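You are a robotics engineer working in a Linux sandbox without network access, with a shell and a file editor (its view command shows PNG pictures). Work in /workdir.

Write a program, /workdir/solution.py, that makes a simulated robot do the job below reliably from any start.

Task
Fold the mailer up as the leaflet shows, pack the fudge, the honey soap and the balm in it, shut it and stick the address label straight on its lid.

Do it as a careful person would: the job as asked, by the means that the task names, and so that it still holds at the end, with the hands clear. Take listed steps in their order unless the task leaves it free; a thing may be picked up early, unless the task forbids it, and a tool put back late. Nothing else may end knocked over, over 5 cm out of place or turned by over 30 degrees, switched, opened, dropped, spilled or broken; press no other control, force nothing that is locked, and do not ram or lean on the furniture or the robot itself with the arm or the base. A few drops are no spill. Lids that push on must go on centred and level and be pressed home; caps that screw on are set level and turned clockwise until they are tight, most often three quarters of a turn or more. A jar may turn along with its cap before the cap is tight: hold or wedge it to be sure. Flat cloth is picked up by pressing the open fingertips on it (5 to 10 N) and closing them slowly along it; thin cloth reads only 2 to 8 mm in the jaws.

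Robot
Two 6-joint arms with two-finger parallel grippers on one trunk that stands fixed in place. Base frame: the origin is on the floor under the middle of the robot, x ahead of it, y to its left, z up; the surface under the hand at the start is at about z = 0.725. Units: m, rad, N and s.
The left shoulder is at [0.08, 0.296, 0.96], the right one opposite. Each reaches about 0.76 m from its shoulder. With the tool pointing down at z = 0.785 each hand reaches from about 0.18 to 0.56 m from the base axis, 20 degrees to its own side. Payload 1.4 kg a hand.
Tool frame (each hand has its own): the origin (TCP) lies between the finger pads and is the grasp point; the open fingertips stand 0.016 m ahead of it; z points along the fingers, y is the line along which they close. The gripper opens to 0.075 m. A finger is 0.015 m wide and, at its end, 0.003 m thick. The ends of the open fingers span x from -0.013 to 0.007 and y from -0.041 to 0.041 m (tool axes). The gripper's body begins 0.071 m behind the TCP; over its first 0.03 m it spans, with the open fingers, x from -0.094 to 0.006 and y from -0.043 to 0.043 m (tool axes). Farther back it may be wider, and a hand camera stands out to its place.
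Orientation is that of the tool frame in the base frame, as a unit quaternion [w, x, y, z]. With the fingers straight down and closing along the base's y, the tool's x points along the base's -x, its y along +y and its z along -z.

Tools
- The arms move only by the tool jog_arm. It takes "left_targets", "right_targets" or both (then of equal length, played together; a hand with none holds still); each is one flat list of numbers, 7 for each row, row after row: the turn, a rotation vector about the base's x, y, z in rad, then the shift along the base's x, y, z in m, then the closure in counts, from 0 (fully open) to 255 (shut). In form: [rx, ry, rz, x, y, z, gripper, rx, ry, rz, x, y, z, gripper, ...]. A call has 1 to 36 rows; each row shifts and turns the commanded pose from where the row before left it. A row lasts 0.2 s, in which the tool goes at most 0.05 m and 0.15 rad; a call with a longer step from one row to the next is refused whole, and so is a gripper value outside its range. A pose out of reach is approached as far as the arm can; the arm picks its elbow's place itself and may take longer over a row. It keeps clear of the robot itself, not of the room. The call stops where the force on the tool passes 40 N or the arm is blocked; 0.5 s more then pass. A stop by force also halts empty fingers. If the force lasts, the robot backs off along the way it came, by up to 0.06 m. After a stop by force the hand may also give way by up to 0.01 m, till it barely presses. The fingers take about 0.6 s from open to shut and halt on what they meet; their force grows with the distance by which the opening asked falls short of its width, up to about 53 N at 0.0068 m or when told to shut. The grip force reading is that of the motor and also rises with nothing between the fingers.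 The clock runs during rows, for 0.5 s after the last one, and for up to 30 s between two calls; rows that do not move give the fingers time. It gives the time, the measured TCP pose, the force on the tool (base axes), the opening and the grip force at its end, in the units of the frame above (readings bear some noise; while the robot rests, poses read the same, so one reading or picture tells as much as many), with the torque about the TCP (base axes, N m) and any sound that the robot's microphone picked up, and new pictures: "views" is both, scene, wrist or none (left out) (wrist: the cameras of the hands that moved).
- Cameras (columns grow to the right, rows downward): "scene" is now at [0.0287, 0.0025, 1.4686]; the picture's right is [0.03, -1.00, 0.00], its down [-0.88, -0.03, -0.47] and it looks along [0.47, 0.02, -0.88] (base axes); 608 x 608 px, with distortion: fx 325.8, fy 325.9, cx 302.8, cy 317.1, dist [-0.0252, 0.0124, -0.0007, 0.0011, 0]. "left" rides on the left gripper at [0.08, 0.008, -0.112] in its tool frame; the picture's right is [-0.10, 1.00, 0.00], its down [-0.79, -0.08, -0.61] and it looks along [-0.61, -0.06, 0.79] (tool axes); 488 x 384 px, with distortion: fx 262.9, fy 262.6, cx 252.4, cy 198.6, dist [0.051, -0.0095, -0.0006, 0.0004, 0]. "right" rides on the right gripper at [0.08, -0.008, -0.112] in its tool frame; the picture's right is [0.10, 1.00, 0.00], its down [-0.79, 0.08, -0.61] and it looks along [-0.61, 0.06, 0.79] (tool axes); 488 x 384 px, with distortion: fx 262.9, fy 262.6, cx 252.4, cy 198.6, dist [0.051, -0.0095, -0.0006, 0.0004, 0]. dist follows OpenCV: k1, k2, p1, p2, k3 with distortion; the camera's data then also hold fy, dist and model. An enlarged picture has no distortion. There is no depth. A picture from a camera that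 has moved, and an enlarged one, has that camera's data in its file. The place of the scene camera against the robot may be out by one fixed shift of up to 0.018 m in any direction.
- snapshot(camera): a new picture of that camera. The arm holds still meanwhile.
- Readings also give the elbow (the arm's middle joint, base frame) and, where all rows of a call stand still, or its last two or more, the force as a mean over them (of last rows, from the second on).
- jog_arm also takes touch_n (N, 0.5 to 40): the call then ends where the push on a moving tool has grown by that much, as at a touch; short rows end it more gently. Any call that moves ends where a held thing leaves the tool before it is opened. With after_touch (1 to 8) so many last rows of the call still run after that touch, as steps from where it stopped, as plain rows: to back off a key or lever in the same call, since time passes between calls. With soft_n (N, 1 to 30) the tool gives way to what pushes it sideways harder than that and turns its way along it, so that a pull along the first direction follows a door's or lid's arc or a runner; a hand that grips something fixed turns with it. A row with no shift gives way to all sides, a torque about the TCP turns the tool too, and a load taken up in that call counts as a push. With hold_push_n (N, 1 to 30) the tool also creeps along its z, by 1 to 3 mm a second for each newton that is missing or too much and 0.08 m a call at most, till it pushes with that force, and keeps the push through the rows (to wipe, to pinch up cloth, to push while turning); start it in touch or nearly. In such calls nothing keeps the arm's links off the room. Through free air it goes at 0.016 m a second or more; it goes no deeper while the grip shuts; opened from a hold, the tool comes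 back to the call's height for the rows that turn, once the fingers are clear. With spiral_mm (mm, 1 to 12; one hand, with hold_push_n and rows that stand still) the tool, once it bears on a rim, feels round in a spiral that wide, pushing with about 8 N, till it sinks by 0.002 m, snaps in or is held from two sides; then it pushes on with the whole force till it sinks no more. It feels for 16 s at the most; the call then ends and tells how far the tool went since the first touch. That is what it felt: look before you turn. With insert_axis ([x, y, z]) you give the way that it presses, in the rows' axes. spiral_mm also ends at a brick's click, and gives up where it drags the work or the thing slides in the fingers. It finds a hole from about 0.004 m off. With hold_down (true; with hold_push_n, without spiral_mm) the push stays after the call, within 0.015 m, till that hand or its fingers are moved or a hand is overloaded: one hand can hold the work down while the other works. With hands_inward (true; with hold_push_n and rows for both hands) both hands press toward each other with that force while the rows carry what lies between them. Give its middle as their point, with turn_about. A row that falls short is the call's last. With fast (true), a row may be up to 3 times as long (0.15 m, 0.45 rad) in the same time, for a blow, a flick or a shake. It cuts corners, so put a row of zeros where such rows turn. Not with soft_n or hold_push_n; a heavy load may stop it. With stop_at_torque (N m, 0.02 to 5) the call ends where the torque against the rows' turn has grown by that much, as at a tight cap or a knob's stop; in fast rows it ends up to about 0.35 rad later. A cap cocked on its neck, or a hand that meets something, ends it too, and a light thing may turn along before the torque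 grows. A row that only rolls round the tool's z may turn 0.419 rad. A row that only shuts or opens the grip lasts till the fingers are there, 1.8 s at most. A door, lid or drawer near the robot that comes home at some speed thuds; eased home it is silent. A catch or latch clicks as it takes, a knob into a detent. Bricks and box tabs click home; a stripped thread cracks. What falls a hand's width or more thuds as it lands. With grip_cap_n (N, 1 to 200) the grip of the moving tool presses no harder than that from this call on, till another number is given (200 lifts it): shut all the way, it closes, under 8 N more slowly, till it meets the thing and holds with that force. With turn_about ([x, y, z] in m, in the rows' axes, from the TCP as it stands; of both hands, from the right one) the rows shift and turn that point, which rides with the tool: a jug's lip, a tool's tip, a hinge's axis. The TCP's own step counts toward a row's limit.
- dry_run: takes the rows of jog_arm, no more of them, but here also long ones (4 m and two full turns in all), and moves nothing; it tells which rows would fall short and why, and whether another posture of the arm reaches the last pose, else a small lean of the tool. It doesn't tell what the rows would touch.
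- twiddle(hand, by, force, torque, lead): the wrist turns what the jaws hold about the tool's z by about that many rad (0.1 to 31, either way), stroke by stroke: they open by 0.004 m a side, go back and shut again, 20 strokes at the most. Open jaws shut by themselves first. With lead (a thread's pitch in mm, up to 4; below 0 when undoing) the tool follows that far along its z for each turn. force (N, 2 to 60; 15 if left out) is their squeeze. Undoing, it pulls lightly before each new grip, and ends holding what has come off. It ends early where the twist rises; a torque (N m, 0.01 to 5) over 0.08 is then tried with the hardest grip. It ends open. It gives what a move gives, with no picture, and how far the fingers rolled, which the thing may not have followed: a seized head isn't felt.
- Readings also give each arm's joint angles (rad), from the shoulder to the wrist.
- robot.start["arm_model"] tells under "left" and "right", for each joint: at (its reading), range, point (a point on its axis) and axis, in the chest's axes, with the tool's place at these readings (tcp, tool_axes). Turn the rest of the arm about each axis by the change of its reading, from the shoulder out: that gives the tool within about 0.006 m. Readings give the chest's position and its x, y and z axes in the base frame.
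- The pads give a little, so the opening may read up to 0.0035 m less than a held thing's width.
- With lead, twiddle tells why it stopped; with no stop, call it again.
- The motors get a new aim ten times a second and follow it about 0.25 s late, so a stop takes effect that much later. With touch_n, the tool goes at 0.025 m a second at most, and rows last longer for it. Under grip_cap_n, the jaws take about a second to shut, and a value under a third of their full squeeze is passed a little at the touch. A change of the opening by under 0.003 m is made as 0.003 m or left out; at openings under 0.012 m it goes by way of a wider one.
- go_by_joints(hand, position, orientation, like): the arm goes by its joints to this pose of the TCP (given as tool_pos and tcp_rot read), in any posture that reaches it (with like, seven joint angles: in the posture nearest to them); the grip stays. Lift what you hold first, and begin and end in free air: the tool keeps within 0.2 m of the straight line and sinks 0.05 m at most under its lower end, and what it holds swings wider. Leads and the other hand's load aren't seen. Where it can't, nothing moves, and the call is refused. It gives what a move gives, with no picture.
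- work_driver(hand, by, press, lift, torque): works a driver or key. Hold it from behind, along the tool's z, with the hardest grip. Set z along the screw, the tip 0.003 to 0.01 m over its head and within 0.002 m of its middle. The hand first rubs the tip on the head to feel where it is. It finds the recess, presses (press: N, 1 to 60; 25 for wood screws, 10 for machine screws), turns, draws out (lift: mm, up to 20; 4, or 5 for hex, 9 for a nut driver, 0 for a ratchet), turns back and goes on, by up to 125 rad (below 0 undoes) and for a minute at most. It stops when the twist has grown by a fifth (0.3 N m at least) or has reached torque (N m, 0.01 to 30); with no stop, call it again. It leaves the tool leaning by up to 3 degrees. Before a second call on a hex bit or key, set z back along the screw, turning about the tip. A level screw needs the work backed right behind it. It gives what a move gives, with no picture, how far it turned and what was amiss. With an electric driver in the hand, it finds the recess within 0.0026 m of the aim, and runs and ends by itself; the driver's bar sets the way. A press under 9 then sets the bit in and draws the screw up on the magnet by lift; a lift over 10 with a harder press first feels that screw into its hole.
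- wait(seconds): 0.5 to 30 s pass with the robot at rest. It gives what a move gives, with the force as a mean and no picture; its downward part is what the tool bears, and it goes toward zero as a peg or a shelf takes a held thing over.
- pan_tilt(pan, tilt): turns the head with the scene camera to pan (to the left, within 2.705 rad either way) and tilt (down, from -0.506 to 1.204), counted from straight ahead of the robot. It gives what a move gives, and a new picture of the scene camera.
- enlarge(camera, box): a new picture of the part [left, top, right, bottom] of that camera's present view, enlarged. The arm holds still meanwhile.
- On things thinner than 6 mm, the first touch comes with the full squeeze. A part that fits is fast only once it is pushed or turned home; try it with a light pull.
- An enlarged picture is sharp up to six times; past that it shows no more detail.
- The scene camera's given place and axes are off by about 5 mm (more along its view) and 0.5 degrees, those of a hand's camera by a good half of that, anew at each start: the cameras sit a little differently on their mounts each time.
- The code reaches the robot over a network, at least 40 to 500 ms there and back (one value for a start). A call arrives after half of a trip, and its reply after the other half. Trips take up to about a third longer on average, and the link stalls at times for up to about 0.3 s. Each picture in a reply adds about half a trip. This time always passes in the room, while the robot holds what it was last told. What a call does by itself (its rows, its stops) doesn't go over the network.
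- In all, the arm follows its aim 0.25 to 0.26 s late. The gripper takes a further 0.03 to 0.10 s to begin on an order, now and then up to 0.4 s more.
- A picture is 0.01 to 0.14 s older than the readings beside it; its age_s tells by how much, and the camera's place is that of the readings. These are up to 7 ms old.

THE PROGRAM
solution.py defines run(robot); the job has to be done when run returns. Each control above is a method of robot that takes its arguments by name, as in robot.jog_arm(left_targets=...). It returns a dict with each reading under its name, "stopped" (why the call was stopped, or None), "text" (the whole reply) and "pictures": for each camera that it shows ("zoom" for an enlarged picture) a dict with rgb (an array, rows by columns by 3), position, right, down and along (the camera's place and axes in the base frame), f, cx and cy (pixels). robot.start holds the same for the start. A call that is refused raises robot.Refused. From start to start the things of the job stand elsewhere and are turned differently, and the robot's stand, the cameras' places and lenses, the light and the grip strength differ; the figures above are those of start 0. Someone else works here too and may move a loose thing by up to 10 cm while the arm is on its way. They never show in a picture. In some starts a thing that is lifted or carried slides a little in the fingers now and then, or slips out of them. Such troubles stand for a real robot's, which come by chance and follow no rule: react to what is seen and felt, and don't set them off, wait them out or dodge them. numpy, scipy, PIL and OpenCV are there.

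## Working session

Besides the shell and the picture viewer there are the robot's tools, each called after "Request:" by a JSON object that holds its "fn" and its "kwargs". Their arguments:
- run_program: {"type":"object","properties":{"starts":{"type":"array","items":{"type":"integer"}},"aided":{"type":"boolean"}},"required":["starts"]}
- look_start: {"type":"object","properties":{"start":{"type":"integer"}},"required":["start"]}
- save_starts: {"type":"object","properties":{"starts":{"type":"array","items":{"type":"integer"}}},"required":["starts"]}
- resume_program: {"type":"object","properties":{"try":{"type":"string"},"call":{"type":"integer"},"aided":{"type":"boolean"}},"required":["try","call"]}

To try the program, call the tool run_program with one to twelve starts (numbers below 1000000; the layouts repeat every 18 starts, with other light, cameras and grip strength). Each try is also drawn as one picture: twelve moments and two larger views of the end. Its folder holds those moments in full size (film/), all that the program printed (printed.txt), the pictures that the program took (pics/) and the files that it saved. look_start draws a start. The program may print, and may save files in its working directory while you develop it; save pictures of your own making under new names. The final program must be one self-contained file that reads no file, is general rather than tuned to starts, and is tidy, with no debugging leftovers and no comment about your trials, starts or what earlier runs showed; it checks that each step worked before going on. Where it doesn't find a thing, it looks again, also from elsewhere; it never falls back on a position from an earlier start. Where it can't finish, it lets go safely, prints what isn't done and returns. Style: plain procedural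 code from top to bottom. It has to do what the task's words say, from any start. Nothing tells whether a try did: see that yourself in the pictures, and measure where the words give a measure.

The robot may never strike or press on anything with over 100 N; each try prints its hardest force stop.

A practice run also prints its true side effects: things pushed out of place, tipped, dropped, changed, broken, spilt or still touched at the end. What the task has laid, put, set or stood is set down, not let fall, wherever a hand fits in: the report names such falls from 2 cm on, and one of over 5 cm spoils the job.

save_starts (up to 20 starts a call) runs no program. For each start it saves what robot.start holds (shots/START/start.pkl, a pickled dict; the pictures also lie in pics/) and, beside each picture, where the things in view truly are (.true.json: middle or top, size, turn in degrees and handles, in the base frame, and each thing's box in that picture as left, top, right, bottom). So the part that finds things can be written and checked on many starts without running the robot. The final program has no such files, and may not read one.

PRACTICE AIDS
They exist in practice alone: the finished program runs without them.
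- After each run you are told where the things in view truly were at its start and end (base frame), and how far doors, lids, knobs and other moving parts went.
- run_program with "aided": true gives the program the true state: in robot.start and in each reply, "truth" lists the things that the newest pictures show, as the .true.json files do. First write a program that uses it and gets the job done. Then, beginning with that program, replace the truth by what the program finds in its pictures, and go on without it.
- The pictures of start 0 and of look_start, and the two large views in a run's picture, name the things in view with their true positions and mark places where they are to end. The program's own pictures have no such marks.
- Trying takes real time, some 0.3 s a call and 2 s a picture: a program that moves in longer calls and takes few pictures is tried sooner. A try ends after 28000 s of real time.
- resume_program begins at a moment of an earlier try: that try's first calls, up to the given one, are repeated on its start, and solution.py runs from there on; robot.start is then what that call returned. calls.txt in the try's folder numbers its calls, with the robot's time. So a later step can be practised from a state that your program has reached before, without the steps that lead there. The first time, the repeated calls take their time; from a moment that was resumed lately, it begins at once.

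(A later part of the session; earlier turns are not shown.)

```bash
cd /workdir && cat src/78_pack.py | cut -c1-170
```

```text
# ---------------------------------------------------------------- the goods

GOODS = {  # length and width; across the mailer, where it comes down and where it ends; its lean and yaw there; the hand's pitches
    "fudge": (90, 48, -46, -46, -12, 0, (30, 26, 34)), "soap": (70, 45, 15, 15, 0, 0, (30, 26, 34)), "balm": (49, 49, 53, 46.5, 0, -90, (12, 5))}


def gripping(T, pitch):
    return T @ hand((0, 0, 7), 0, pitch)


def all_but(name):
    return cKDTree(np.vstack([mailer_points(S["box"], S["angles"]), *(points for other, points in S["things"].items() if other != name)]))


def best_grasp(name, pitches):
    """How comfortable the left hand's best grasp across a good is, the good's pose facing that way, and the hand's pitch."""
    T, tree, found = S["seen"][name], all_but(name), []
    for (k, pitch), yaw in itertools.product(enumerate(pitches), range(0, 360, 30 if name == "balm" else 180)):
        G = gripping(T @ turn(Z, yaw), pitch)
        qs = [posture("left", P) for P in (G, G @ shift(0, 0, -60), up(45, G))]
        if all(q is not None for q in qs):
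            found.append((min(15, *(min(ease("left", q), room("left", q, OPEN, tree) + 5) for q in qs)) - 0.5 * k, T @ turn(Z, yaw), pitch))
    return max(found, key=lambda grasp: grasp[0], default=(-100, T, 0))


def lay_flat(name):
    """Tips a good that is seen standing on its edge over, print up if there is room, and tells whether it did."""
    T, standing = S["seen"][name], f"{name} on edge"
    if standing not in THINGS:
        return False
    view = close_up(apply(T, shape_of(name)), 20)
    quality, edge = fit_thing(view, standing, T)
    print("   on edge", name, round(quality, 2), round(fit_thing(view, name, T)[0], 2), edge[:2, 3], round(heading(edge)))  #D
    if quality < max(0.5, fit_thing(view, name, T)[0] + 0.15):
        return False
    S["seen"][name], S["things"][name] = edge, block(edge, GOODS[name][0], 18, GOODS[name][1])
    (_, edge, pitch), others = best_grasp(name, (20, 10, 30, 0, 40)), all_but(name)
    near = np.sign(apply(inv(edge), view["pose"][:3, 3])[1])
    face = from_above(view, colour(view, "white"), edge @ shift(0, 9 * near, 23) @ turn(X, 90), np.arange(-28, 29), np.arange(-14, 15))
    printed = near if face.mean() > 0.02 else -near
    way = max((-printed, printed), key=lambda s: min(35, others.query(apply(edge, (0, 45 * s, 9)))[0]))
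    before, after = (gripping(edge @ shift(0, way * v, 28), pitch) for v in (-28, 12))
    travel({"left": up(50, before)}, 0.0)
    go("left", before, speed=80, settle=1)
    go("left", after, up(50, after), speed=30)
    park("left")
    return True


def pick_up(name, pitches):
    """Grips a good gently and lifts it a little. Gives the hand's pitch."""
    length, width = GOODS[name][:2]
    for _ in range(4):
        comfort, T, pitch = best_grasp(name, pitches)
        expect(comfort > -3, f"the {name} is out of reach")
        travel({"left": gripping(T, pitch) @ shift(0, 0, -60)}, OPEN)
        quality, seen = fit_thing(snapshot("left"), name, T, (4, 2, 1, 0.4))
        print("   hover", name, round(quality, 2), (inv(T) @ seen)[:3, 3], round(gap(T, seen)[1]), "pitch", pitch, "comfort", round(comfort))  #D
        if quality > 0.45 and gap(T, seen)[0] < 15:
            break
        park("left")
        moved = np.linalg.norm(find(name)[:3, 3] - T[:3, 3])
        if lay_flat(name):
            find(name)
        elif moved < 4:
            seen = T
            travel({"left": gripping(T, pitch) @ shift(0, 0, -60)}, OPEN)
            break
    else:
        raise Failed(f"the {name} is not where it was seen")
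    S["picked"] = G = gripping(up(np.clip(TABLE - seen[2, 3], -6, 6) / 2, seen), pitch)
    go("left", G, speed=100, settle=1)
    go("left", width + 12.0)
    go("left", 0.0, grip_cap_n=6, settle=4)
    expect_grip("left", width - 0.5, 3.5, name)
    del S["things"][name]
    S["left"]["load"] = [(*apply(inv(gripping(np.eye(4), pitch)), (x * (length - width) / 2, 0, 9)), width / 2 + 3) for x in (-1, 1)]
    go("left", up(45, G), speed=100, settle=1)
    expect_grip("left", width - 0.5, 3.5, name)
    return pitch


def let_go(name):
    expect_grip("left", GOODS[name][1] - 0.5, 3.5, name)
    S["left"]["load"] = []
    go("left", GOODS[name][1] + 4.0, grip_cap_n=200, settle=1)


def out_of_the_way(points):
    """How far these points lie from where the mailer and the arms are to go: now, and later."""
    tree = cKDTree(points)
    return [(tree.query(balls[:, :3], distance_upper_bound=70)[0] - balls[:, 3]).min(initial=np.inf) for balls in (S["busy"], S["later"])]


def set_aside(name):
    """Moves a good to a free place from which it is easily packed."""
    def drawbacks(T):
        points = block(T, length, width, 18)
        lack = np.maximum(0, vec(45, 24, 24, 80) - [others.query(points)[0].min(), *out_of_the_way(points), on_top(T[:2, 3])])
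        return np.linalg.norm(T[:2, 3] - S["seen"][name][:2, 3] - (0, 60)) + lack ** 2 @ (2, 4, 0.3, 1)

    length, width = GOODS[name][:2]
    pitch = pick_up(name, (20, 10, 30, 0, 40, 50, -15, -30))
    others = all_but(name)
    spots = [lying(*spot) for spot in itertools.product(range(210, 600, 30), range(240, 680, 30), (0, 45, -45, 90)) if on_top(spot) > 55]
    for T in sorted(spots, key=drawbacks):
        if min(leeway("left", gripping(up(h, T), p)) for p in (pitch, GOODS[name][6][0]) for h in (0, 60)) > 8:
            break
    points = block(T, length, width, 18)
    print("   drawbacks", round(drawbacks(T)), np.round(out_of_the_way(points)), round(others.query(points)[0].min()))  #D
    expect(others.query(points)[0].min() > 15 and drawbacks(T) < 4000, f"there is no free place for the {name}")
    G = gripping(T, pitch)
    travel({"left": up(45, G)})
    go("left", up(1, G), speed=60, settle=1)
    let_go(name)
    go("left", (G @ shift(0, 0, -60), OPEN))
    S["seen"][name], S["things"][name] = T, points
    print("   aside", name, T[:2, 3], round(heading(T)))  #D
    park("left")


def packed(name, v, w):
    """The pose of a good in the mailer, this far to the left and this high above the floor."""
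    _, width, _, _, lean, yaw, _ = GOODS[name]
    return S["box"] @ shift(6, v, CARD + w + width / 2 * np.sin(np.radians(abs(lean)))) @ turn(X, lean) @ turn(Z, yaw)


def over_tray():
    for name, (_, _, start, _, _, _, pitches) in GOODS.items():
        travel({"left": gripping(packed(name, start, 95), pitches[0])}, 48.0)
        go("left", gripping(packed(name, start, 2), pitches[0]))


def seen_inside(name, v):
    """Where (u, v) in the mailer a good lies that should be about this far to the left. The card casts more or less yellow light on it."""
    def fitted(gains):
        balanced, tint = {**view, "rgb": view["rgb"] * np.float32(gains)}, THINGS[name][0]
        colour(balanced, tint)
        cv2.fillConvexPoly(balanced[tint], cv2.convexHull(project(view, corners("front", S["box"], S["angles"])).astype(np.int32)), np.nan)
        return fit_thing(balanced, name, S["box"] @ shift(4, v, CARD), (6, 4, 2, 1, 0.4))

    view = close_up(apply(S["box"], [(u, v, 30) for u in (-60, 60) for v in (-95, 95)]))
    quality, T = max(map(fitted, ((1, 1, 1), (0.95, 1, 1.17), (0.9, 1, 1.35), (0.85, 1, 1.55))), key=lambda found: found[0])
    print("   inside", name, round(quality, 2), (inv(S["box"]) @ T)[:2, 3], round(heading(inv(S["box"]) @ T)))  #D
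    expect(quality > 0.33, f"the {name} is not seen in its place")
    return apply(inv(S["box"]), T[:3, 3])[:2]


def set_down(name, held):
    """Slides the held good to its place on the floor and leaves it there."""
    end = GOODS[name][3]
    lead("left", packed(name, end, 2) @ held, speed=30, settle=1)
    st("down", "left")  #D
    let_go(name)
    S["inside"].add(name)
    go("left", aim("left") @ shift(0, 0, -20), packed(name, end, 95) @ held, speed=80)


def close_up_to_fudge():
    """Pushes the soap against the fudge, which leaves room for the balm."""
    def pusher(v, w):
        return S["box"] @ hand((5, v, CARD + w), 0, 30)

    go("left", (pusher(50, 95), 0.0), pusher(50, 8), speed=100, settle=1)
    lead("left", pusher(50, 8), settle=1)
    for _ in range(2):
        lead("left", pusher(27.5, 8), speed=40, settle=1)
    go("left", pusher(40, 10), pusher(40, 95), speed=100)


def put_right(name):
    """Looks where a packed good lies, and shifts it if a wing or the tuck flap would come down on it."""
    length, width, _, end, _, _, pitches = GOODS[name]
    held = gripping(np.eye(4), pitches[0])
    for tries in range(3):
        park("left")
        look_at_mailer()
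        u, v = seen_inside(name, 0 if name == "soap" else end)
        goods(name)  #D
        if name == "soap" or (u - length / 2 > -47 and abs(end) - 5 < abs(v) < 74.5 - width / 2):
            return
        expect(tries < 2, f"the {name} lies in the lid's way")
        there = shift((u - 5) * S["box"][:3, 0]) @ packed(name, v, 0) @ held
        travel({"left": up(95, there)}, width + 10.0)
        go("left", up(25, there), speed=80, settle=1)
        lead("left", there, speed=50, settle=1)
        go("left", 0.0, grip_cap_n=6, settle=4)
        set_down(name, held)


def put_in(name):
    """Sets a good down in its place in the mailer, after a look at how it sits in the hand."""
    _, width, start, _, _, _, pitches = GOODS[name]
    find(name)
    if best_grasp(name, pitches)[0] < 3:
        set_aside(name)
    held = gripping(np.eye(4), pick_up(name, pitches))
    travel({"left": packed(name, start, 95) @ held})
    expect_grip("left", width - 0.5, 3.5, name)
    if name != "balm":
        quality, seen = fit_thing(snapshot("left"), name, tip("left") @ inv(held), (4, 2, 1, 0.4))
        along, _, rise = (held @ inv(tip("left")) @ seen)[:3, 3]
        print("   in hand", name, round(quality, 2), (held @ inv(tip("left")) @ seen)[:3, 3]); goods("held")  #D
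        held = shift(-along, 0, -np.clip(rise, -3, 3) / 2) @ held if quality > 0.4 else held
    go("left", packed(name, start, 80) @ held, packed(name, start, 30) @ held, speed=80, settle=1)
    for w in (30, 2):
        lead("left", packed(name, start, w) @ held, speed=40, settle=1)
    set_down(name, held)
    if name == "soap":
        close_up_to_fudge()


def pack(name):
    if name not in S["inside"]:
        put_in(name)
    put_right(name)
```

```bash
cd /workdir && for s in 83 75; do echo == $s; sed -n '1,/MARK ready/p' runs/153_start$s/log.txt | grep -v "^   G" | cut -c1-200 | head -60; done; echo == 77;  sed -n '/MARK topack/,$p' runs/153_start77/log.txt | cut -c1-220
```

```text
== 83
   found fudge [371.2 266. ] -1 0.96
   found soap [540.2 203.2] 82 0.79
   found balm [408. 373.] 0 0.75
   found label [ 540.9 -332. ] 14 0.86
left 10 [-0.3 -0.4  0.4  0.9 -0.8  1.7  0.3 -0.2  0. ] [ 8.  -1.  -1.6] [1.  2.6 5.4]
   look 0.0005 False
   blank [0.4 0. ]
cpu 3.0 MARK cal left call 33 t 42.8
right 10 [-0.4  0.2  0.5  1.2 -2.1 -1.1 -0.6 -0.7 -0. ] [11.6 -5.5 -2. ] [ 1.2 -1.1  4.2]
   look 0.0006 False
   blank [0.3 0. ]
cpu 3.1 MARK calibrate call 55 t 78.1
   hover fudge 0.85 [0.5 2.5 1.2] 0 pitch 20 comfort 15
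   drawbacks 109 [inf 10.] 48
   aside fudge [330. 300.] -45
   hover soap 0.0 [0. 4. 0.] 0 pitch 20 comfort 15
   found soap [599.6 137.7] 86 0.71
   on edge soap 0.37 0.71 [587.7 138.3] -93
Could not make room: the soap is out of reach.
T 74  box[336, -63, 726],-81,0
   look 0.0005 False
  SEEN stock [340.  -66.2] 9.0 
T 76  box[336, -63, 726],-81,0
   hover fudge 0.79 [-1.3 -0.  -0.7] 0 pitch 20 comfort 15
   drawbacks 90 [inf inf] 51
   detour left (0, 0, 60) (0.5,) 44 22
   aside fudge [330. 450.] 45
Could not make room: the soap is out of reach.
T 89  box[336, -63, 726],-81,0
   look 0.0006 False
  SEEN stock [340.  -66.2] 9.0 
T 91  box[336, -63, 726],-81,0
Could not make room: the soap is out of reach.
T 93  box[336, -63, 726],-81,0
   look 0.0005 False
  SEEN stock [340.  -66.2] 9.0 
T 95  box[336, -63, 726],-81,0
Could not make room: the soap is out of reach.
T 97  box[336, -63, 726],-81,0
FAILED ready make room
T 99  box[336, -63, 726],-81,0
== 75
   found fudge [438.1 138.2] 100 0.96
   found soap [214.  239.1] 130 0.58
   found balm [365.4 411. ] 0 0.71
   found label [ 355.6 -416.4] -28 0.9
   detour left (0, 0, 60) (0.5,) 48 22
left 8 [-0.9  0.2  1.   1.2 -1.1 -0.4  0.5 -1.   0.1] [16.8 -0.1 -1.8] [ 3.8 -0.8  3.1]
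   look 0.001 False
   blank [0.3 0. ]
cpu 3.0 MARK cal left call 31 t 49.9
   detour right (0, -70, 0) (0.5,) 23 20
   [SHORT] 44 right row 11 (row 11: the arm would meet the robot's body; short by 0.003 m and 0.105 rad)
right 12 [ 1.   0.2  0.1 -1.5  1.2  2.5 -0.1 -0.6  0.1] [ 9.6 -3.8 -2.5] [ 1.9  2.8 -4. ]
   look 0.001 False
   blank [0.3 0. ]
cpu 4.4 MARK calibrate call 59 t 100.0
  place [312.2 -16.    3. ] 1.0 staying 784.0 76 []
   hover soap 0.69 [-3.4  1.8  4.3] 1 pitch -30 comfort 12
   drawbacks 86 [39. 27.] 55
   aside soap [300. 300.] 90
   hover fudge 0.49 [-1.5  1.1  1.6] 1 pitch 20 comfort 15
   [stop] 77 stopped in row 4 (left hand): the held thing left the tool; the commanded pose is now the measured one
Could not make room: stopped in row 4 (left hand): the held thing left the tool; the commanded pose is now the measured one.
T 78  box[273, -121, 726],-97,0
   look 0.0011 False
  SEEN stock [ 285.1 -120.7] -6.0 
T 87  box[273, -121, 726],-97,0
  place [312.2 -16.    3. ] 1.0 staying 771.7 76 []
   found fudge [438.3 139.5] 99 0.94
   hover fudge 0.51 [-0.7  0.   0.7] 1 pitch 20 comfort 15
   [stop] 96 stopped in row 4 (left hand): the held thing left the tool; the commanded pose is now the measured one
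Could not make room: stopped in row 4 (left hand): the held thing left the tool; the commanded pose is now the measured one.
T 97  box[273, -121, 726],-97,0
   look 0.0011 False
  SEEN stock [ 285.1 -120.7] -6.0 
T 109  box[273, -121, 726],-97,0
  place [312.2 -16.    3. ] 1.0 staying 771.7 76 []
   found fudge [436.  140.6] 99 0.96
   hover fudge 0.58 [ 1.3  1.2 -2.5] 0 pitch 20 comfort 15
   drawbacks 146 [36. 17.] 59
   [stop] 119 stopped in row 17 (left hand): the held thing left the tool; the commanded pose is now the measured one
Could not make room: stopped in row 17 (left hand): the held thing left the tool; the commanded pose is now the measured one.
T 120  box[273, -121, 726],-97,0
   look 0.0011 False
  SEEN stock [ 285.1 -120.7] -6.0 
T 129  box[273, -121, 726],-97,0
  place [312.2 -16.    3. ] 1.0 staying 771.7 76 []
   found fudge [446.4 316.1] 38 0.93
  drag {'left': (30, 125, 0, 0), 'right': (30, 125, 0, 0)} True 0.0 0.0
   look 0.0013 False
  SEEN  [304.6 -28.1] -0.9 
T 148  box[293, -28, 727],-92,0
  drag {'left': (30, 125, 0, 14), 'right': (30, 125, 0, 14)} True 0.0 0.0
   look 0.001 False
  SEEN  [314.1 -16.6] 2.8 
T 162  box[303, -17, 726],-88,0
left 13 [-0.7  0.3  1.1  1.3 -1.2 -0.3  0.4 -1.1  0.1] [17.7 -0.1 -1.6] [ 4.1 -1.   3.7]
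   look 0.0011 False
   blank [0.1 0. ]
right 17 [ 1.1  0.3  0.1 -1.5  1.1  2.5 -0.2 -0.6  0.1] [10.1 -3.9 -1.9] [ 1.8  2.5 -3.8]
   look 0.0011 False
== 77
cpu 0.1 MARK topack call 572 t 1083.7
   found fudge [446.4 414.9] -180 0.98
   hover fudge 0.74 [5.  3.6 0. ] 0 pitch 30 comfort 15
   detour left (-70, 0, 120) (0, 1) 0 -3
   in hand fudge 0.59 [-1.9  0.   0.4]
     tip [  4.7 -42.8 109.9]   G held fudge [ -0.7 -42.  113.5] 1 t11 honey soap [-151.4  376.7    9.5] 89 t0 balm [127.  400.8   9.5] 79 t0
   down L [  7.  -44.7  16.1] aim[  9.2 -47.2  16.2] F[-2.2  1.4 -0.1] w47.9 T 586  box[444, 13, 726],-89,0 B=89 F=89 Lfe=90 Li=88 L=-1 Rbe=90 Ri=86 Rw=-1 Ro=90 Rt=93
   detour left (0, 0, 60) (0, 1) -3 -4
   look 0.0 False
   inside fudge 0.57 [  1.4 -46. ] 0
   G fudge fudge [  2.2 -47.   12.5] 0 t0 honey soap [-151.4  376.7    9.5] 89 t0 balm [127.  400.8   9.5] 79 t0
cpu 3.1 MARK fudge call 591 t 1119.2
   found soap [298.4 388. ] 90 0.9
   hover soap 0.75 [1.7 0.8 4.7] 1 pitch 30 comfort 15
   detour left (-70, 0, 0) (0.5,) 5 4
   in hand soap 0.58 [ 3.3 -0.1 -1.2]
     tip [  7.1  16.2 104. ]   G held fudge [  2.2 -47.   12.5] 0 t0 honey soap [  7.3  14.9 104.5] 1 t0 balm [127.  400.8   9.5] 79 t0
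   down L [ 3.4 14.4 12.3] aim[ 4.1 14.  12.2] F[-2.   2.3 -0.8] w44.9 T 605  box[444, 13, 726],-89,0 B=89 F=89 Lbe=90 Lfe=90 Li=88 Lo=90 Lt=91 Rbe=90 Ri=86 Ro=90
   detour left (0, 0, 60) (0, 1) 7 5
   look 0.0 False
   inside soap 0.63 [ 3.4 -0. ] 2
   G soap fudge [  2.2 -48.   12.5] 1 t0 honey soap [ 5.  -0.1 12.5] 3 t0 balm [127.  400.8   9.5] 79 t0
cpu 2.0 MARK soap call 615 t 1159.2
   found balm [576. 418.] 0 0.76
   hover balm 0.81 [1.3 4.5 4.7] 0 pitch 12 comfort 15
   detour left (-70, 0, 60) (0, 1) -1 -4
   [note] 625 the left forearm leant on something, up to 15 N
   [note] 626 the left forearm leant on something, up to 17 N
   [note] 627 the left forearm leant on something, up to 4 N
   down L [-0.1 51.5 11.1] aim[ 0.8 49.7  7.3] F[-3.4  2.9  3.5] w47.6 T 628  box[448, 9, 727],-89,0 B=87 F=89 Lbe=90 Lfe=90 Li=88 Lw=36 Lo=90 Lt=91 L=-25 Ri=86
   detour left (-70, 0, 0) (0, 1) 6 -3
   look 0.0138 False
   inside balm 0.69 [-3.  54.9] 0
   G balm fudge [  9.4 -46.4  12.5] 0 t0 honey soap [20.1  1.3 12.5] 0 t0 balm [-2.1 55.1 12.5] -10 t0
   detour left (0, 0, 60) (0, 1) 11 11
   down L [ 4.2 49.4 10.3] aim[ 6.6 46.8  9.6] F[0.3 0.3 1.2] w0.0 T 638  box[482, -84, 726],-105,0 B=90 F=90 Lbe=90 Lfe=90 Li=92 Lw=36 Lo=90 Lt=88 L=1 Rfe=90 T=71
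Could not pack the balm: the left hand does not hold the balm (it is 0.0 mm open).
T 639  box[482, -84, 726],-105,0 B=90 F=90 Lbe=90 Lfe=90 Li=92 Lw=36 Lo=90 Lt=88 L=1 T=71
   detour left (0, 0, 60) (0, 1) 7 4
   look 0.6665 False
   look 0.0 True
  SEEN stock [493.5 -82.1] -14.9 l=3
T 647  box[482, -84, 726],-105,0 Rbe=90 Ri=86 Rw=-1 Ro=90 Rt=93
   look 0.0 False
   inside balm 0.66 [-7.2 59.9] 0
   G balm fudge [  8.  -45.5  12.5] -1 t0 honey soap [16.6  7.6 12.5] 0 t0 balm [-7.8 60.  12.5] -11 t0
Could not pack the balm: the left hand cannot reach [503. -23. 830.].
T 650  box[482, -84, 726],-105,0 Rbe=90 Ri=86 Rw=-1 Ro=90 Rt=93
   look 0.0 False
  SEEN stock [493.4 -82.1] -14.9 l=3
T 652  box[482, -84, 726],-105,0 Rbe=90 Ri=86 Rw=-1 Ro=90 Rt=93
   look 0.0 False
   inside balm 0.67 [-7.2 59.9] 0
   G balm fudge [  8.  -45.5  12.5] -1 t0 honey soap [16.6  7.6 12.5] 0 t0 balm [-7.8 60.  12.5] -11 t0
Could not pack the balm: the left hand cannot reach [503. -23. 830.].
T 655  box[482, -84, 726],-105,0 Rbe=90 Ri=86 Rw=-1 Ro=90 Rt=93
   look 0.0 False
  SEEN stock [493.4 -82.1] -14.8 lw=1 l=3
T 657  box[482, -84, 726],-105,0 Rbe=90 Ri=86 Rw=-1 Ro=90 Rt=93
   look 0.0 False
   inside balm 0.67 [-7.2 59.9] 0
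   G balm fudge [  8.  -45.5  12.5] -1 t0 honey soap [16.6  7.6 12.5] 0 t0 balm [-7.8 60.  12.5] -11 t0
Could not pack the balm: the left hand cannot reach [503. -23. 830.].
T 660  box[482, -84, 726],-105,0 Rbe=90 Ri=86 Rw=-1 Ro=90 Rt=93
FAILED balm pack the balm
T 662  box[482, -84, 726],-105,0 Rbe=90 Ri=86 Rw=-1 Ro=90 Rt=93
```

```bash
cd /workdir && cat src/48_route.py | cut -c1-170; ls runs/153_start75 | head -50; ls runs/153_start75/pics | sed -n 18,60p | tr '\n' ' '
```

```text
# ---------------------------------------------------------------- keeping clear of things

BODY = np.array([(86, 0, -135, 20), *[(x, y, -86, 12) for x in (-4, -33, -62, -90) for y in (-43, 0, 43)], (-44, 0, -125, 31),
                 (-44, 0, -152, 31), (-44, 0, -180, 31), (-82, 0, -110, 15), (15, 0, -138, 8), (50, 0, -136, 8)], float)
FINGER = np.array([(1, 2, -5, 6), (-5, 3, -19, 11), (-3, 5, -38, 10), (-25, 5, -40, 13), (-4, 9, -60, 12), (-28, 9, -60, 14), (-52, 9, -64, 14)], float)
DETOURS = sorted(itertools.product((0, -70, -140), (0, 70, 140, -70), (0, 60, 120, 200)), key=np.linalg.norm)


def bulk(side, q, width):
    """Middles and radii of balls that fill camera, hand, fingers, load, wrist and forearm, in this order."""
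    T, points, axes = chain(S[side], q)
    finger = FINGER + (0, width / 2, 0, 0)
    balls = np.vstack([BODY, finger, finger * (1, -1, 1, 1), *S[side]["load"]])
    wrist = apply(T, (-44, 0, -183)) - 45 * axes[4]
    arm = [wrist, (wrist + points[3]) / 2, *np.linspace(points[3], points[2], 6)]
    return np.vstack([apply(T, balls[:, :3]), arm]), np.r_[balls[:, 3], [39] * len(arm)]


def true_bulk(side, q, width):
    arm = S[side]
    p, r = bulk(side, q + arm["error"][:6], width)
    return apply(mount(arm, arm["error"]), p), r


def ease(side, q):
    """How comfortable a posture is: the least of the degrees left in the joints and the millimetres to the robot and the table."""
    low, high = S[side]["range"].T
    p, r = bulk(side, q, 0.0)
    _, points, _ = chain(S[side], q)
    margins = r + np.r_[26, [10] * (len(p) - 9), [0] * 8]
    trunk = np.hypot(np.maximum(p[:, 0] - 151, 0), np.maximum(np.abs(p[:, 2] - 827) - 20, 0))
    column = np.vstack([np.linspace(points[0] * (1, 1, 0) + 850 * Z, points[1], 5), np.linspace(points[1], points[2], 8)])
    own = np.linalg.norm(p[:-6, None] - column, axis=2).min(1) - margins[:-6] - 40
    p, r = true_bulk(side, q, 0.0)
    table = (p[:, 2] - r)[np.r_[:len(BODY), -8:0]].min() - TABLE + 4
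    return min(np.degrees(np.minimum(q - low, high - q)).min(), (trunk - margins).min(), own.min(), table)


def leeway(side, T):
    q = posture(side, T)
    return -100.0 if q is None else ease(side, q)


def block(T, length, width, height):
    """Points that fill a block standing on T."""
    return apply(T, list(itertools.product(*(np.linspace(a, b, int((b - a) / 14) + 2) for a, b in
                                             ((-length / 2, length / 2), (-width / 2, width / 2), (0, height))))))


def panel_points(outline):
    grid = itertools.product(*(np.arange(a + 7, b, 14) for a, b in zip(outline.min(0), outline.max(0))))
    inner = [(u, v, CARD / 2) for u, v in grid if cv2.pointPolygonTest(outline.astype(np.float32), (float(u), float(v)), False) > 0]
    return np.vstack([*inner, rim_samples(outline, 9.0)[0]] if inner else [rim_samples(outline, 9.0)[0]])


SHEETS = {name: panel_points(panel[3]) for name, panel in PANELS.items()}


def mailer_points(box, angles):
    return np.vstack([apply(box @ panel_pose(name, angles), SHEETS[name]) for name in PANELS])


def room(side, q, width, tree):
    """How far (mm) the arm keeps from these obstacles."""
    p, r = true_bulk(side, q, width)
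    return (tree.query(p)[0] - r).min()


def apart(side, q, width):
    """How far (mm) the arm keeps from the other one."""
    other = OTHER[side]
    (p, r), (p2, r2) = bulk(side, q, width), bulk(other, S[other]["aim"], S[other]["width"])
    return (np.linalg.norm(p[:, None] - p2, axis=2) - r[:, None] - r2).min()


def route(side, goal, width):
    """Postures that lead to the goal posture clear of everything, by the smallest detour that does."""
    arm, tree = S[side], cKDTree(np.vstack([mailer_points(S["box"], S["angles"]), *S["things"].values()]))

    def margin(q):
        return min(room(side, q, width, tree), apart(side, q, width) - 5, ease(side, q) + 18, true_tip(arm, q)[2, 3] - TABLE)

    def worst(stops, bar):
        least = np.inf
        for a, b in zip(stops, stops[1:]):
            for s in np.linspace(0, 1, int(np.abs(b - a).max() / 0.05) + 3)[1:]:
                least = min(least, margin(a + s * (b - a)))
                if least < bar:
                    return least
        return least

    wanted, best = min(22, margin(arm["aim"]) - 3, margin(goal) - 3), (-np.inf, None)
    for (x, y, z), shares in itertools.product(DETOURS, ((0.5,), (0, 1), (0.75,), (0.25,))):
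        by = [arm["aim"] + s * (goal - arm["aim"]) for s in shares]
        stops = [solve(arm, shift(x, SIGN[side] * y, z) @ true_tip(arm, q), q)[0] for q in by] + [goal]
        best = max(best, (worst([arm["aim"], *stops], best[0]), stops), key=lambda found: found[0])
        if best[0] >= wanted:
            break
    if (x, y, z) != (0, 0, 0): print("   detour", side, (x, y, z), shares, round(best[0]), round(wanted))  #D
    expect(best[0] >= min(0, wanted - 5), f"the {side} hand finds no free way")
    return best[1]


def travel(goals, width=None):
    """Takes each hand ({side: pose}) through free air. After a stop, the robot is told the goal outright as well."""
    for side, goal in goals.items():
        arm, q = S[side], posture(side, goal)
        expect(q is not None, f"the {side} hand cannot reach {np.round(goal[:3, 3])}")
        wide = arm["width"] if width is None else width
        if np.abs(q - arm["aim"]).max() > 0.002 or wide != arm["width"]:
            stops = route(side, q, max(wide, arm["width"])) if S["robot"] else [q]
            go(side, *[(stop, wide) for stop in stops], speed=220, settle=1)
        if arm["lost"] and S["robot"]:
            T = chain(arm, q)[0] @ shift(0, 0, -TIP)
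            w = rotvec(T)
            half = np.linalg.norm(w) / 2
            with contextlib.suppress(S["robot"].Refused):
                S["reply"] = S["robot"].go_by_joints(hand=side, position=(T[:3, 3] / 1e3).tolist(), like=np.insert(q, 2, 0.0).tolist(),
                                                     orientation=np.r_[np.cos(half), np.sin(half) * unit(w)].tolist())
                arm.update(aim=q, sent=T, lost=False)
        expect(gap(tip(side), goal)[0] < 30, f"the {side} hand did not get to {np.round(goal[:3, 3])}")


def park_pose(side):
    return hand((300, SIGN[side] * 480, 980), SIGN[side] * 20, 15)


def park(*sides):
    travel({side: park_pose(side) for side in sides})


# ---------------------------------------------------------------- rehearsing steps, to choose where to do them

def on_top(point):
    """How far inside the table's edge a point lies."""
    return cv2.pointPolygonTest(S["table"], (float(point[0]), float(point[1])), True)


def cramp(margin, wanted):
    S["strain"] += max(0.0, wanted - margin) ** 2 / wanted
    if DEBUG and margin < wanted - 1: S["why"].append((round(max(0.0, wanted - margin) ** 2 / wanted), [f.name for f in traceback.extract_stack()[-5:-1]], wanted, round(m
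    expect(S["strain"] < S["bar"], "too cramped")


def mime(paths):
    """Takes the hands along their paths in thought only."""
    for side, path in paths.items():
        arm = S[side]
        for item in path:
            place, arm["width"] = place_and_width(item, arm["aim"], arm["width"])
            arm["aim"], short = (place, 0.0) if place.ndim == 1 else solve(arm, place)
            cramp(ease(side, arm["aim"]) - short, 6)
            cramp(room(side, arm["aim"], arm["width"], S["tree"]), 15)
            cramp(apart(side, arm["aim"], arm["width"]) + S["closeness"], 15)
            S["swept"].append(np.c_[true_bulk(side, arm["aim"], arm["width"])])
            if (p := aim(side)[:3, 3])[2] < TABLE + 8:
                cramp(on_top(p), 12)


def mind(box):
    """Checks, in a rehearsal, that the mailer would lie on the table and clear of other things."""
    if not S["robot"]:
        points = mailer_points(box, S["angles"])
        S["swept"].append(np.c_[points, np.full(len(points), 10.0)])
        cramp(40 * S["tree"].query(points, distance_upper_bound=20)[0].min(), 640)
        cramp(min(on_top(p) for p in apply(box, [(-30, -90, 0), (-30, 90, 0)])), 10)


def rehearse(steps, bar=np.inf, **state):
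    """How cramped these steps would be from the present state with these changes (0 is best), and balls that fill the room they take."""
    real = dict(S)
    S.update({side: dict(S[side]) for side in SIDES}, robot=None, strain=0.0, swept=[], bar=bar, closeness=25 * bool(state), **state)
    S.update(angles=dict(S["angles"]), firm=set(S["firm"]), things=dict(S["things"]), tree=cKDTree(np.vstack([*S["things"].values(), 0 * X])))
    S["why"] = WHY; WHY.clear()  #D
    try:
        if state:
            mind(S["box"])
        steps()
        return S["strain"], S["swept"]
    except Failed as why:
        WHY.append((999, str(why)))  #D
        return np.inf, S["swept"]
    finally:
        S.clear()
        S.update(real)


def least_cramped(choices, steps):
    """The choice with which steps(choice) is least cramped; of nearly equal ones, the earliest."""
    best = (np.inf, choices[0])
    for choice in choices:
        best = min(best, (rehearse(lambda: steps(choice), best[0] - 0.5)[0], choice), key=lambda found: found[0])
        if best[0] < 0.5:
            break
    return best[1]


def lying(x, y, yaw):
    return shift(x, y, TABLE) @ turn(Z, yaw)


def best_place(steps, usual, **state):
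    """The place for the mailer where these steps are least cramped: where it lies, or one round a usual place (x, y, yaw)."""
    def oddness(offset):
        return np.linalg.norm(np.multiply(offset, (0.06, 0.03, 0.25)))

    def cost(offset):
        if offset not in costs:
            bar = min(costs.values(), default=np.inf) - oddness(offset)
            costs[offset] = oddness(offset) + rehearse(steps, bar, box=lying(*usual + offset), **state)[0]
        return costs[offset]

    usual, costs = usual + np.r_[(S["left"]["error"][9:11] + S["right"]["error"][9:11]) / 2, 0], {}
    staying = oddness(np.r_[S["box"][:2, 3], heading(S["box"])] - usual) + rehearse(steps, box=S["box"], **state)[0] - 5
    if staying < 0:
        return S["box"]
    best = min(sorted(itertools.product((0, -32, 32, 64), (0, -48, 48, 96, 144), (0, 16, -16)), key=oddness), key=cost)
    for step in (2, 1):
        moves = [s * step * d for d in np.diag((8, 12, 4)) for s in (1, -1)]
        while cost(better := min((tuple(best + d) for d in moves), key=cost)) < cost(best):
            best = better
    if DEBUG: print("  place", usual + best, round(cost(best), 1), "staying", round(staying, 1), len(costs), rehearse(steps, box=lying(*usual + best), **state) and sorted
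    return S["box"] if staying <= cost(best) else lying(*usual + best)
calls.txt
failed_ready0.png
failed_ready1.png
failed_ready2.png
film
film.png
lab_above.png
lab_around.png
lab_bent.png
lab_flat.png
lab_left.png
lab_lifted.png
lab_pinned.png
lab_pressed.png
lab_shut.png
label_hover.png
log.txt
pics
printed.txt
solution.py
state_back.pkl
state_balm.pkl
state_cal left.pkl
state_calibrate.pkl
state_front.pkl
state_fudge.pkl
state_label.pkl
state_lside.pkl
state_lwing.pkl
state_ready.pkl
state_rears.pkl
state_rside.pkl
state_rwing.pkl
state_second.pkl
state_shut.pkl
state_soap.pkl
state_topack.pkl
state_tuck.pkl
under.png
007_zoom.png 008_scene.json 008_scene.png 009_zoom.json 009_zoom.png 010_scene.json 010_scene.png 011_zoom.json 011_zoom.png 014_left.json 014_left.png 016_left.json 016_left.png 019_left.json 019_left.png 021_left.json 021_left.png 024_left.json 024_left.png 026_left.json 026_left.png 029_left.json 029_left.png 031_left.json 031_left.png 034_left.json 034_left.png 037_zoom.json 037_zoom.png 039_right.json 039_right.png 042_right.json 042_right.png 044_right.json 044_right.png 047_right.json 047_right.png 049_right.json 049_right.png 052_right.json 052_right.png 055_right.json 055_right.png 
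```

```bash
cd /workdir && sed -n '/MARK rears/,/MARK topack/p' runs/153_start77/log.txt | cut -c1-200 | grep -E "Could|SEEN|MARK|place|note|stop|SHORT|ear|^T" | head -50; for s in 73 78 79 81 84; do echo == $s; grep -B7 -A6 "^Could" runs/153_start$s/log.txt | cut -c1-200; done
```

```text
cpu 2.0 MARK rears call 324 t 643.7
  SEEN  [401.8  65.4] 0.2 lw=36 b=74 l=-29 lbe=-17 rbe=85 f=92 lfe=-3 rfe=88
   ear L [-29.8  58.3  30.3] aim[-32.3  58.3  31.6] F[ 1.   0.8 -2.2] w0.0 T 364  box[390, 64, 726],-90,0 B=73 F=90 Lbe=-17 Lfe=151 Rbe=86
   ear L [51.5 59.3 37.2] aim[30.9 48.  37. ] F[ 0.2 11.4  7.1] w0.0 T 375  box[397, 52, 726],-96,0 B=71 F=90 Lbe=121 Lfe=88 Lw=68 Rbe=86
Could not fold the left ears and side wall: the left back ear did not go round.
T 376  box[397, 52, 726],-96,0 B=71 F=90 Lbe=121 Lfe=88 Lw=68 Rbe=86 Rfe=86
  SEEN stock [406.1  57.1] -3.3 lw=44 b=82 l=-16 lbe=-17 rbe=86 f=93 lfe=88 rfe=88
T 386  box[394, 55, 726],-93,0 Lbe=71 Lfe=88 Lw=41
  place [404.1  15.8   0. ] 0.0 staying inf 72 []
  SEEN  [405.6  25.4] -0.5 lw=44 b=82 l=-16 lbe=-17 rbe=85 f=93 lfe=88 rfe=88
T 403  box[393, 24, 727],-91,0 Lbe=71 Lfe=88 Lw=40
  SEEN  [405.3  19. ] -0.2 lw=44 b=82 l=-17 lbe=-17 rbe=85 f=93 lfe=88 rfe=88
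T 417  box[393, 17, 726],-90,0 Lfe=88 Lw=40
  SEEN  [407.7  19.1] -0.6 lw=44 b=82 l=-19 lbe=-17 rbe=86 f=92 lfe=88 rfe=88
   ear L [37.1 56.  33.3] aim[39.4 59.  32.5] F[-1.3  0.2  0.3] w0.0 T 434  box[395, 17, 726],-91,0 B=69 F=90 Lbe=146 Lfe=88 Lw=40 Rbe=85 Rfe=86
  SEEN  [408.9  14.5] -0.1 lw=43 b=86 l=-14 lbe=91 rbe=86 f=93 lfe=88 rfe=88 lo=69 lt=4 li=6
   [stop] 456 stopped in row 3 (left hand): the held thing left the tool; the commanded pose is now the measured one
   [note] 492 heard: click, click
  SEEN  [420.    4.4] 0.7 lw=50 b=89 l=-17 rbe=92 f=89 rfe=88
T 508  box[408, 3, 726],-90,0 Lw=47
cpu 27.2 MARK lside call 508 t 983.2
  SEEN  [442.3   0.6] 2.6 lw=50 b=91 l=-4 rbe=90 f=88 rfe=88
  SEEN  [442.6   5.6] 1.4 lw=50 b=87 l=-1 rbe=87 f=92 rfe=88 ro=65 rt=6 ri=8
   [note] 555 heard: click, click
  SEEN  [455.9  14.2] 1.3 lw=39 b=88 l=1 f=93
T 571  box[444, 13, 726],-89,0 Lw=36
cpu 2.9 MARK rside call 571 t 1083.7
cpu 0.1 MARK topack call 572 t 1083.7
== 73
   inside soap 0.72 [3.4 2.4] 2
   G soap fudge [  4.4 -46.2  12.5] 0 t0 honey soap [ 5.1  1.8 12.5] 3 t0 balm [  2.5 386.1   9.5] -36 t0
cpu 1.9 MARK soap call 506 t 1154.8
   found balm [392.  476.6] 0 0.74
   hover balm 0.86 [1.7 3.  1. ] 0 pitch 12 comfort 15
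   detour left (0, 70, 60) (0, 1) 23 22
   [stop] 515 stopped in row 6 (left hand): the held thing left the tool; the commanded pose is now the measured one
Could not pack the balm: stopped in row 6 (left hand): the held thing left the tool; the commanded pose is now the measured one.
T 516  box[408, 100, 726],-88,0 B=89 Lbe=90 Lfe=90 Li=90 Lw=31 Lo=90 Lt=89 L=-26 T=-1
   look 0.0 False
  SEEN stock [410.8  91. ] 3.6 lw=32 l=-27
T 525  box[408, 100, 726],-88,0 Lbe=90 Lfe=90 Li=90 Lw=31 Lo=90 Lt=89
   found balm [396.6 555.2] 0 0.77
   hover balm 0.88 [1.7 3.6 3.5] 0 pitch 12 comfort 15
== 78
cpu 3.4 MARK cal left call 35 t 43.4
right 10 [ 0.6  0.1  0.2 -4.4  0.7  1.9 -0.3 -0.6  0.1] [-6.9  5.6  2.5] [ 1.  -0.4 -2.7]
   look 0.0 False
   blank [0.3 0. ]
cpu 3.0 MARK calibrate call 57 t 80.1
  place [315.8  -7.3   3. ] 0.1 staying 2100.7 72 []
   hover fudge 0.67 [ 0.8  3.4 -0.4] 0 pitch 20 comfort 15
Could not make room: the left hand does not hold the fudge (it is 0.0 mm open).
T 64  box[248, 53, 726],-102,0
   look 0.0 False
  SEEN stock [256.3  63.3] -12.0 
T 70  box[248, 53, 726],-102,0
  place [315.8  -7.3   3. ] 0.1 staying 2099.4 72 []
   found fudge [494.4 237.3] 93 0.94
== 79
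T 330  box[414, 3, 726],-84,0 Lw=39
clicks 2
cpu 3.8 MARK lside call 330 t 591.5
   look 0.0067 False
   wall L [-24.7  94.5  34. ] aim[-25.1  98.9  28.3] F[ 2.3 -1.4 13.3] w9.0 T 337  box[419, 0, 726],-82,0 B=88 F=89 Lbe=90 Lfe=90 Li=88 Lw=31 Lo=90 Lt=93 L=-26 Rfe=86
  SEEN  [420.7  -3.4] 7.3 lw=40 b=92 l=-31 rbe=97 f=88 rfe=88
   tilted L [-24.6 106.4  33.5] aim[-24.7 108.2  30.4] F[-0.2  3.3  7.4] w9.0 T 338  box[418, 8, 764],-82,24 B=88 F=89 Lbe=90 Lfe=90 Li=88 Lw=31 Lo=90 Lt=93 L=-26 Rfe=86
Could not fold the right side wall: the right hand cannot reach [ 435. -235.  906.].
T 339  box[418, 8, 764],-82,24 B=88 F=89 Lbe=90 Lfe=90 Li=88 Lw=31 Lo=90 Lt=93 L=-26 Rfe=86
   look 0.0058 False
  SEEN stock [423.2  14.6] 8.6 lw=31 b=90 l=-30 rbe=96 f=88 rfe=88
T 345  box[421, 17, 726],-81,0 Lw=30 Lt=92
  place [411.2  19.7   0. ] 0.0 staying inf 72 []
   look 0.0062 False
== 81
   146 L [21.6 71.3 39.3] aim[ 3.1 78.9 30.5] F[7.3 3.9 7.1] w0.0 T 184  box[284, 109, 726],-88,0 B=134 F=1 Lw=37 L=-19
   154 L [18.5 69.9 35.8] aim[-6.2 82.3 21.9] F[10.   5.1 11.1] w0.0 T 185  box[284, 109, 726],-88,0 B=138 F=1 Lbe=-5 Lw=37 L=-25
   161 L [14.6 67.9 29.8] aim[-15.8  87.8  12. ] F[13.4  7.4 17.8] w0.0 T 186  box[284, 109, 726],-88,0 B=144 F=1 Lbe=-17 Lw=37 L=-35
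   166 L [11.9 68.8 26.5] aim[-23.5  94.9   4.3] F[14.3  4.8 20.3] w0.0 T 187  box[283, 109, 726],-88,0 B=148 F=1 Lbe=-29 Lw=37 L=-41
   168 L [ 9.7 69.3 22.8] aim[-29.2 101.1  -1.6] F[13.1  0.6 22.1] w0.0 T 188  box[283, 109, 726],-88,0 B=152 F=1 Lbe=-41 Lw=37 L=-47
   held L [ 8.9 69.4 22.9] aim[-29.2 101.1  -1.6] F[12.1  1.2 21.7] w0.0 R [-35.   -8.1   3.9] aim[-38.1  -9.5  -1.4] F[-5.6 -4.4 17.5] w0.0 T 189  box[283, 110, 726],-88,0 B=152 Lbe=-42 Lw=37 L=-48
   out L [ 83.  159.   50.7] aim[ 80.7 160.   49.1] F[-3.4 -1.9  2.2] w0.0 R [-35.3  -7.9   3.2] aim[-38.1  -9.5  -1.4] F[-5.5 -3.9 15.7] w0.0 T 190  box[283, 110, 726],-88,0 B=87 Lbe=-21 Lw=37
Could not raise the back wall: the left hand cannot reach [358. 273. 874.].
T 193  box[283, 111, 726],-88,0 B=87 Lbe=-21 Lw=37 L=-25
   look 0.0096 False
  SEEN stock [287.2 111.2] 4.0 lw=40 b=88 l=-25
T 204  box[283, 111, 726],-88,0 B=87 Lbe=-21 Lw=37 L=-25 T=-1
  place [313.1  95.6  11. ] 4.2 staying 97.0 97 []
  drag {'left': (-5, 125, -90, 14), 'right': (-5, 125, -90, 14)} True 0.0 0.0
== 84
   detour left (0, 0, 60) (0, 1) 27 22
   look 0.0028 False
   inside soap 0.62 [4. 2.] 1
   G soap fudge [  3.4 -45.5  12.5] 0 t0 honey soap [ 5.5  2.  12.5] 1 t0 balm [ -1.9 456.8   9.5] -84 t0
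cpu 2.4 MARK soap call 438 t 746.8
   found balm [329.  475.8] 0 0.88
   hover balm 0.93 [4.5 1.6 0.2] 0 pitch 12 comfort 15
Could not pack the balm: the left hand does not hold the balm (it is 9.1 mm open).
T 446  box[415, 35, 726],-79,0 Lbe=90 Lfe=90 Li=87 Lw=31 Lo=90 Lt=92
   look 0.0029 False
  SEEN stock [419.7  29.4] 10.7 lw=34 l=-26
T 452  box[415, 35, 726],-79,0 Lbe=90 Lfe=90 Li=87 Lw=31 Lo=90 Lt=92
   found balm [301.4 520.4] 0 0.89
   hover balm 0.93 [4.5 1.9 3.1] 0 pitch 12 comfort 15
```

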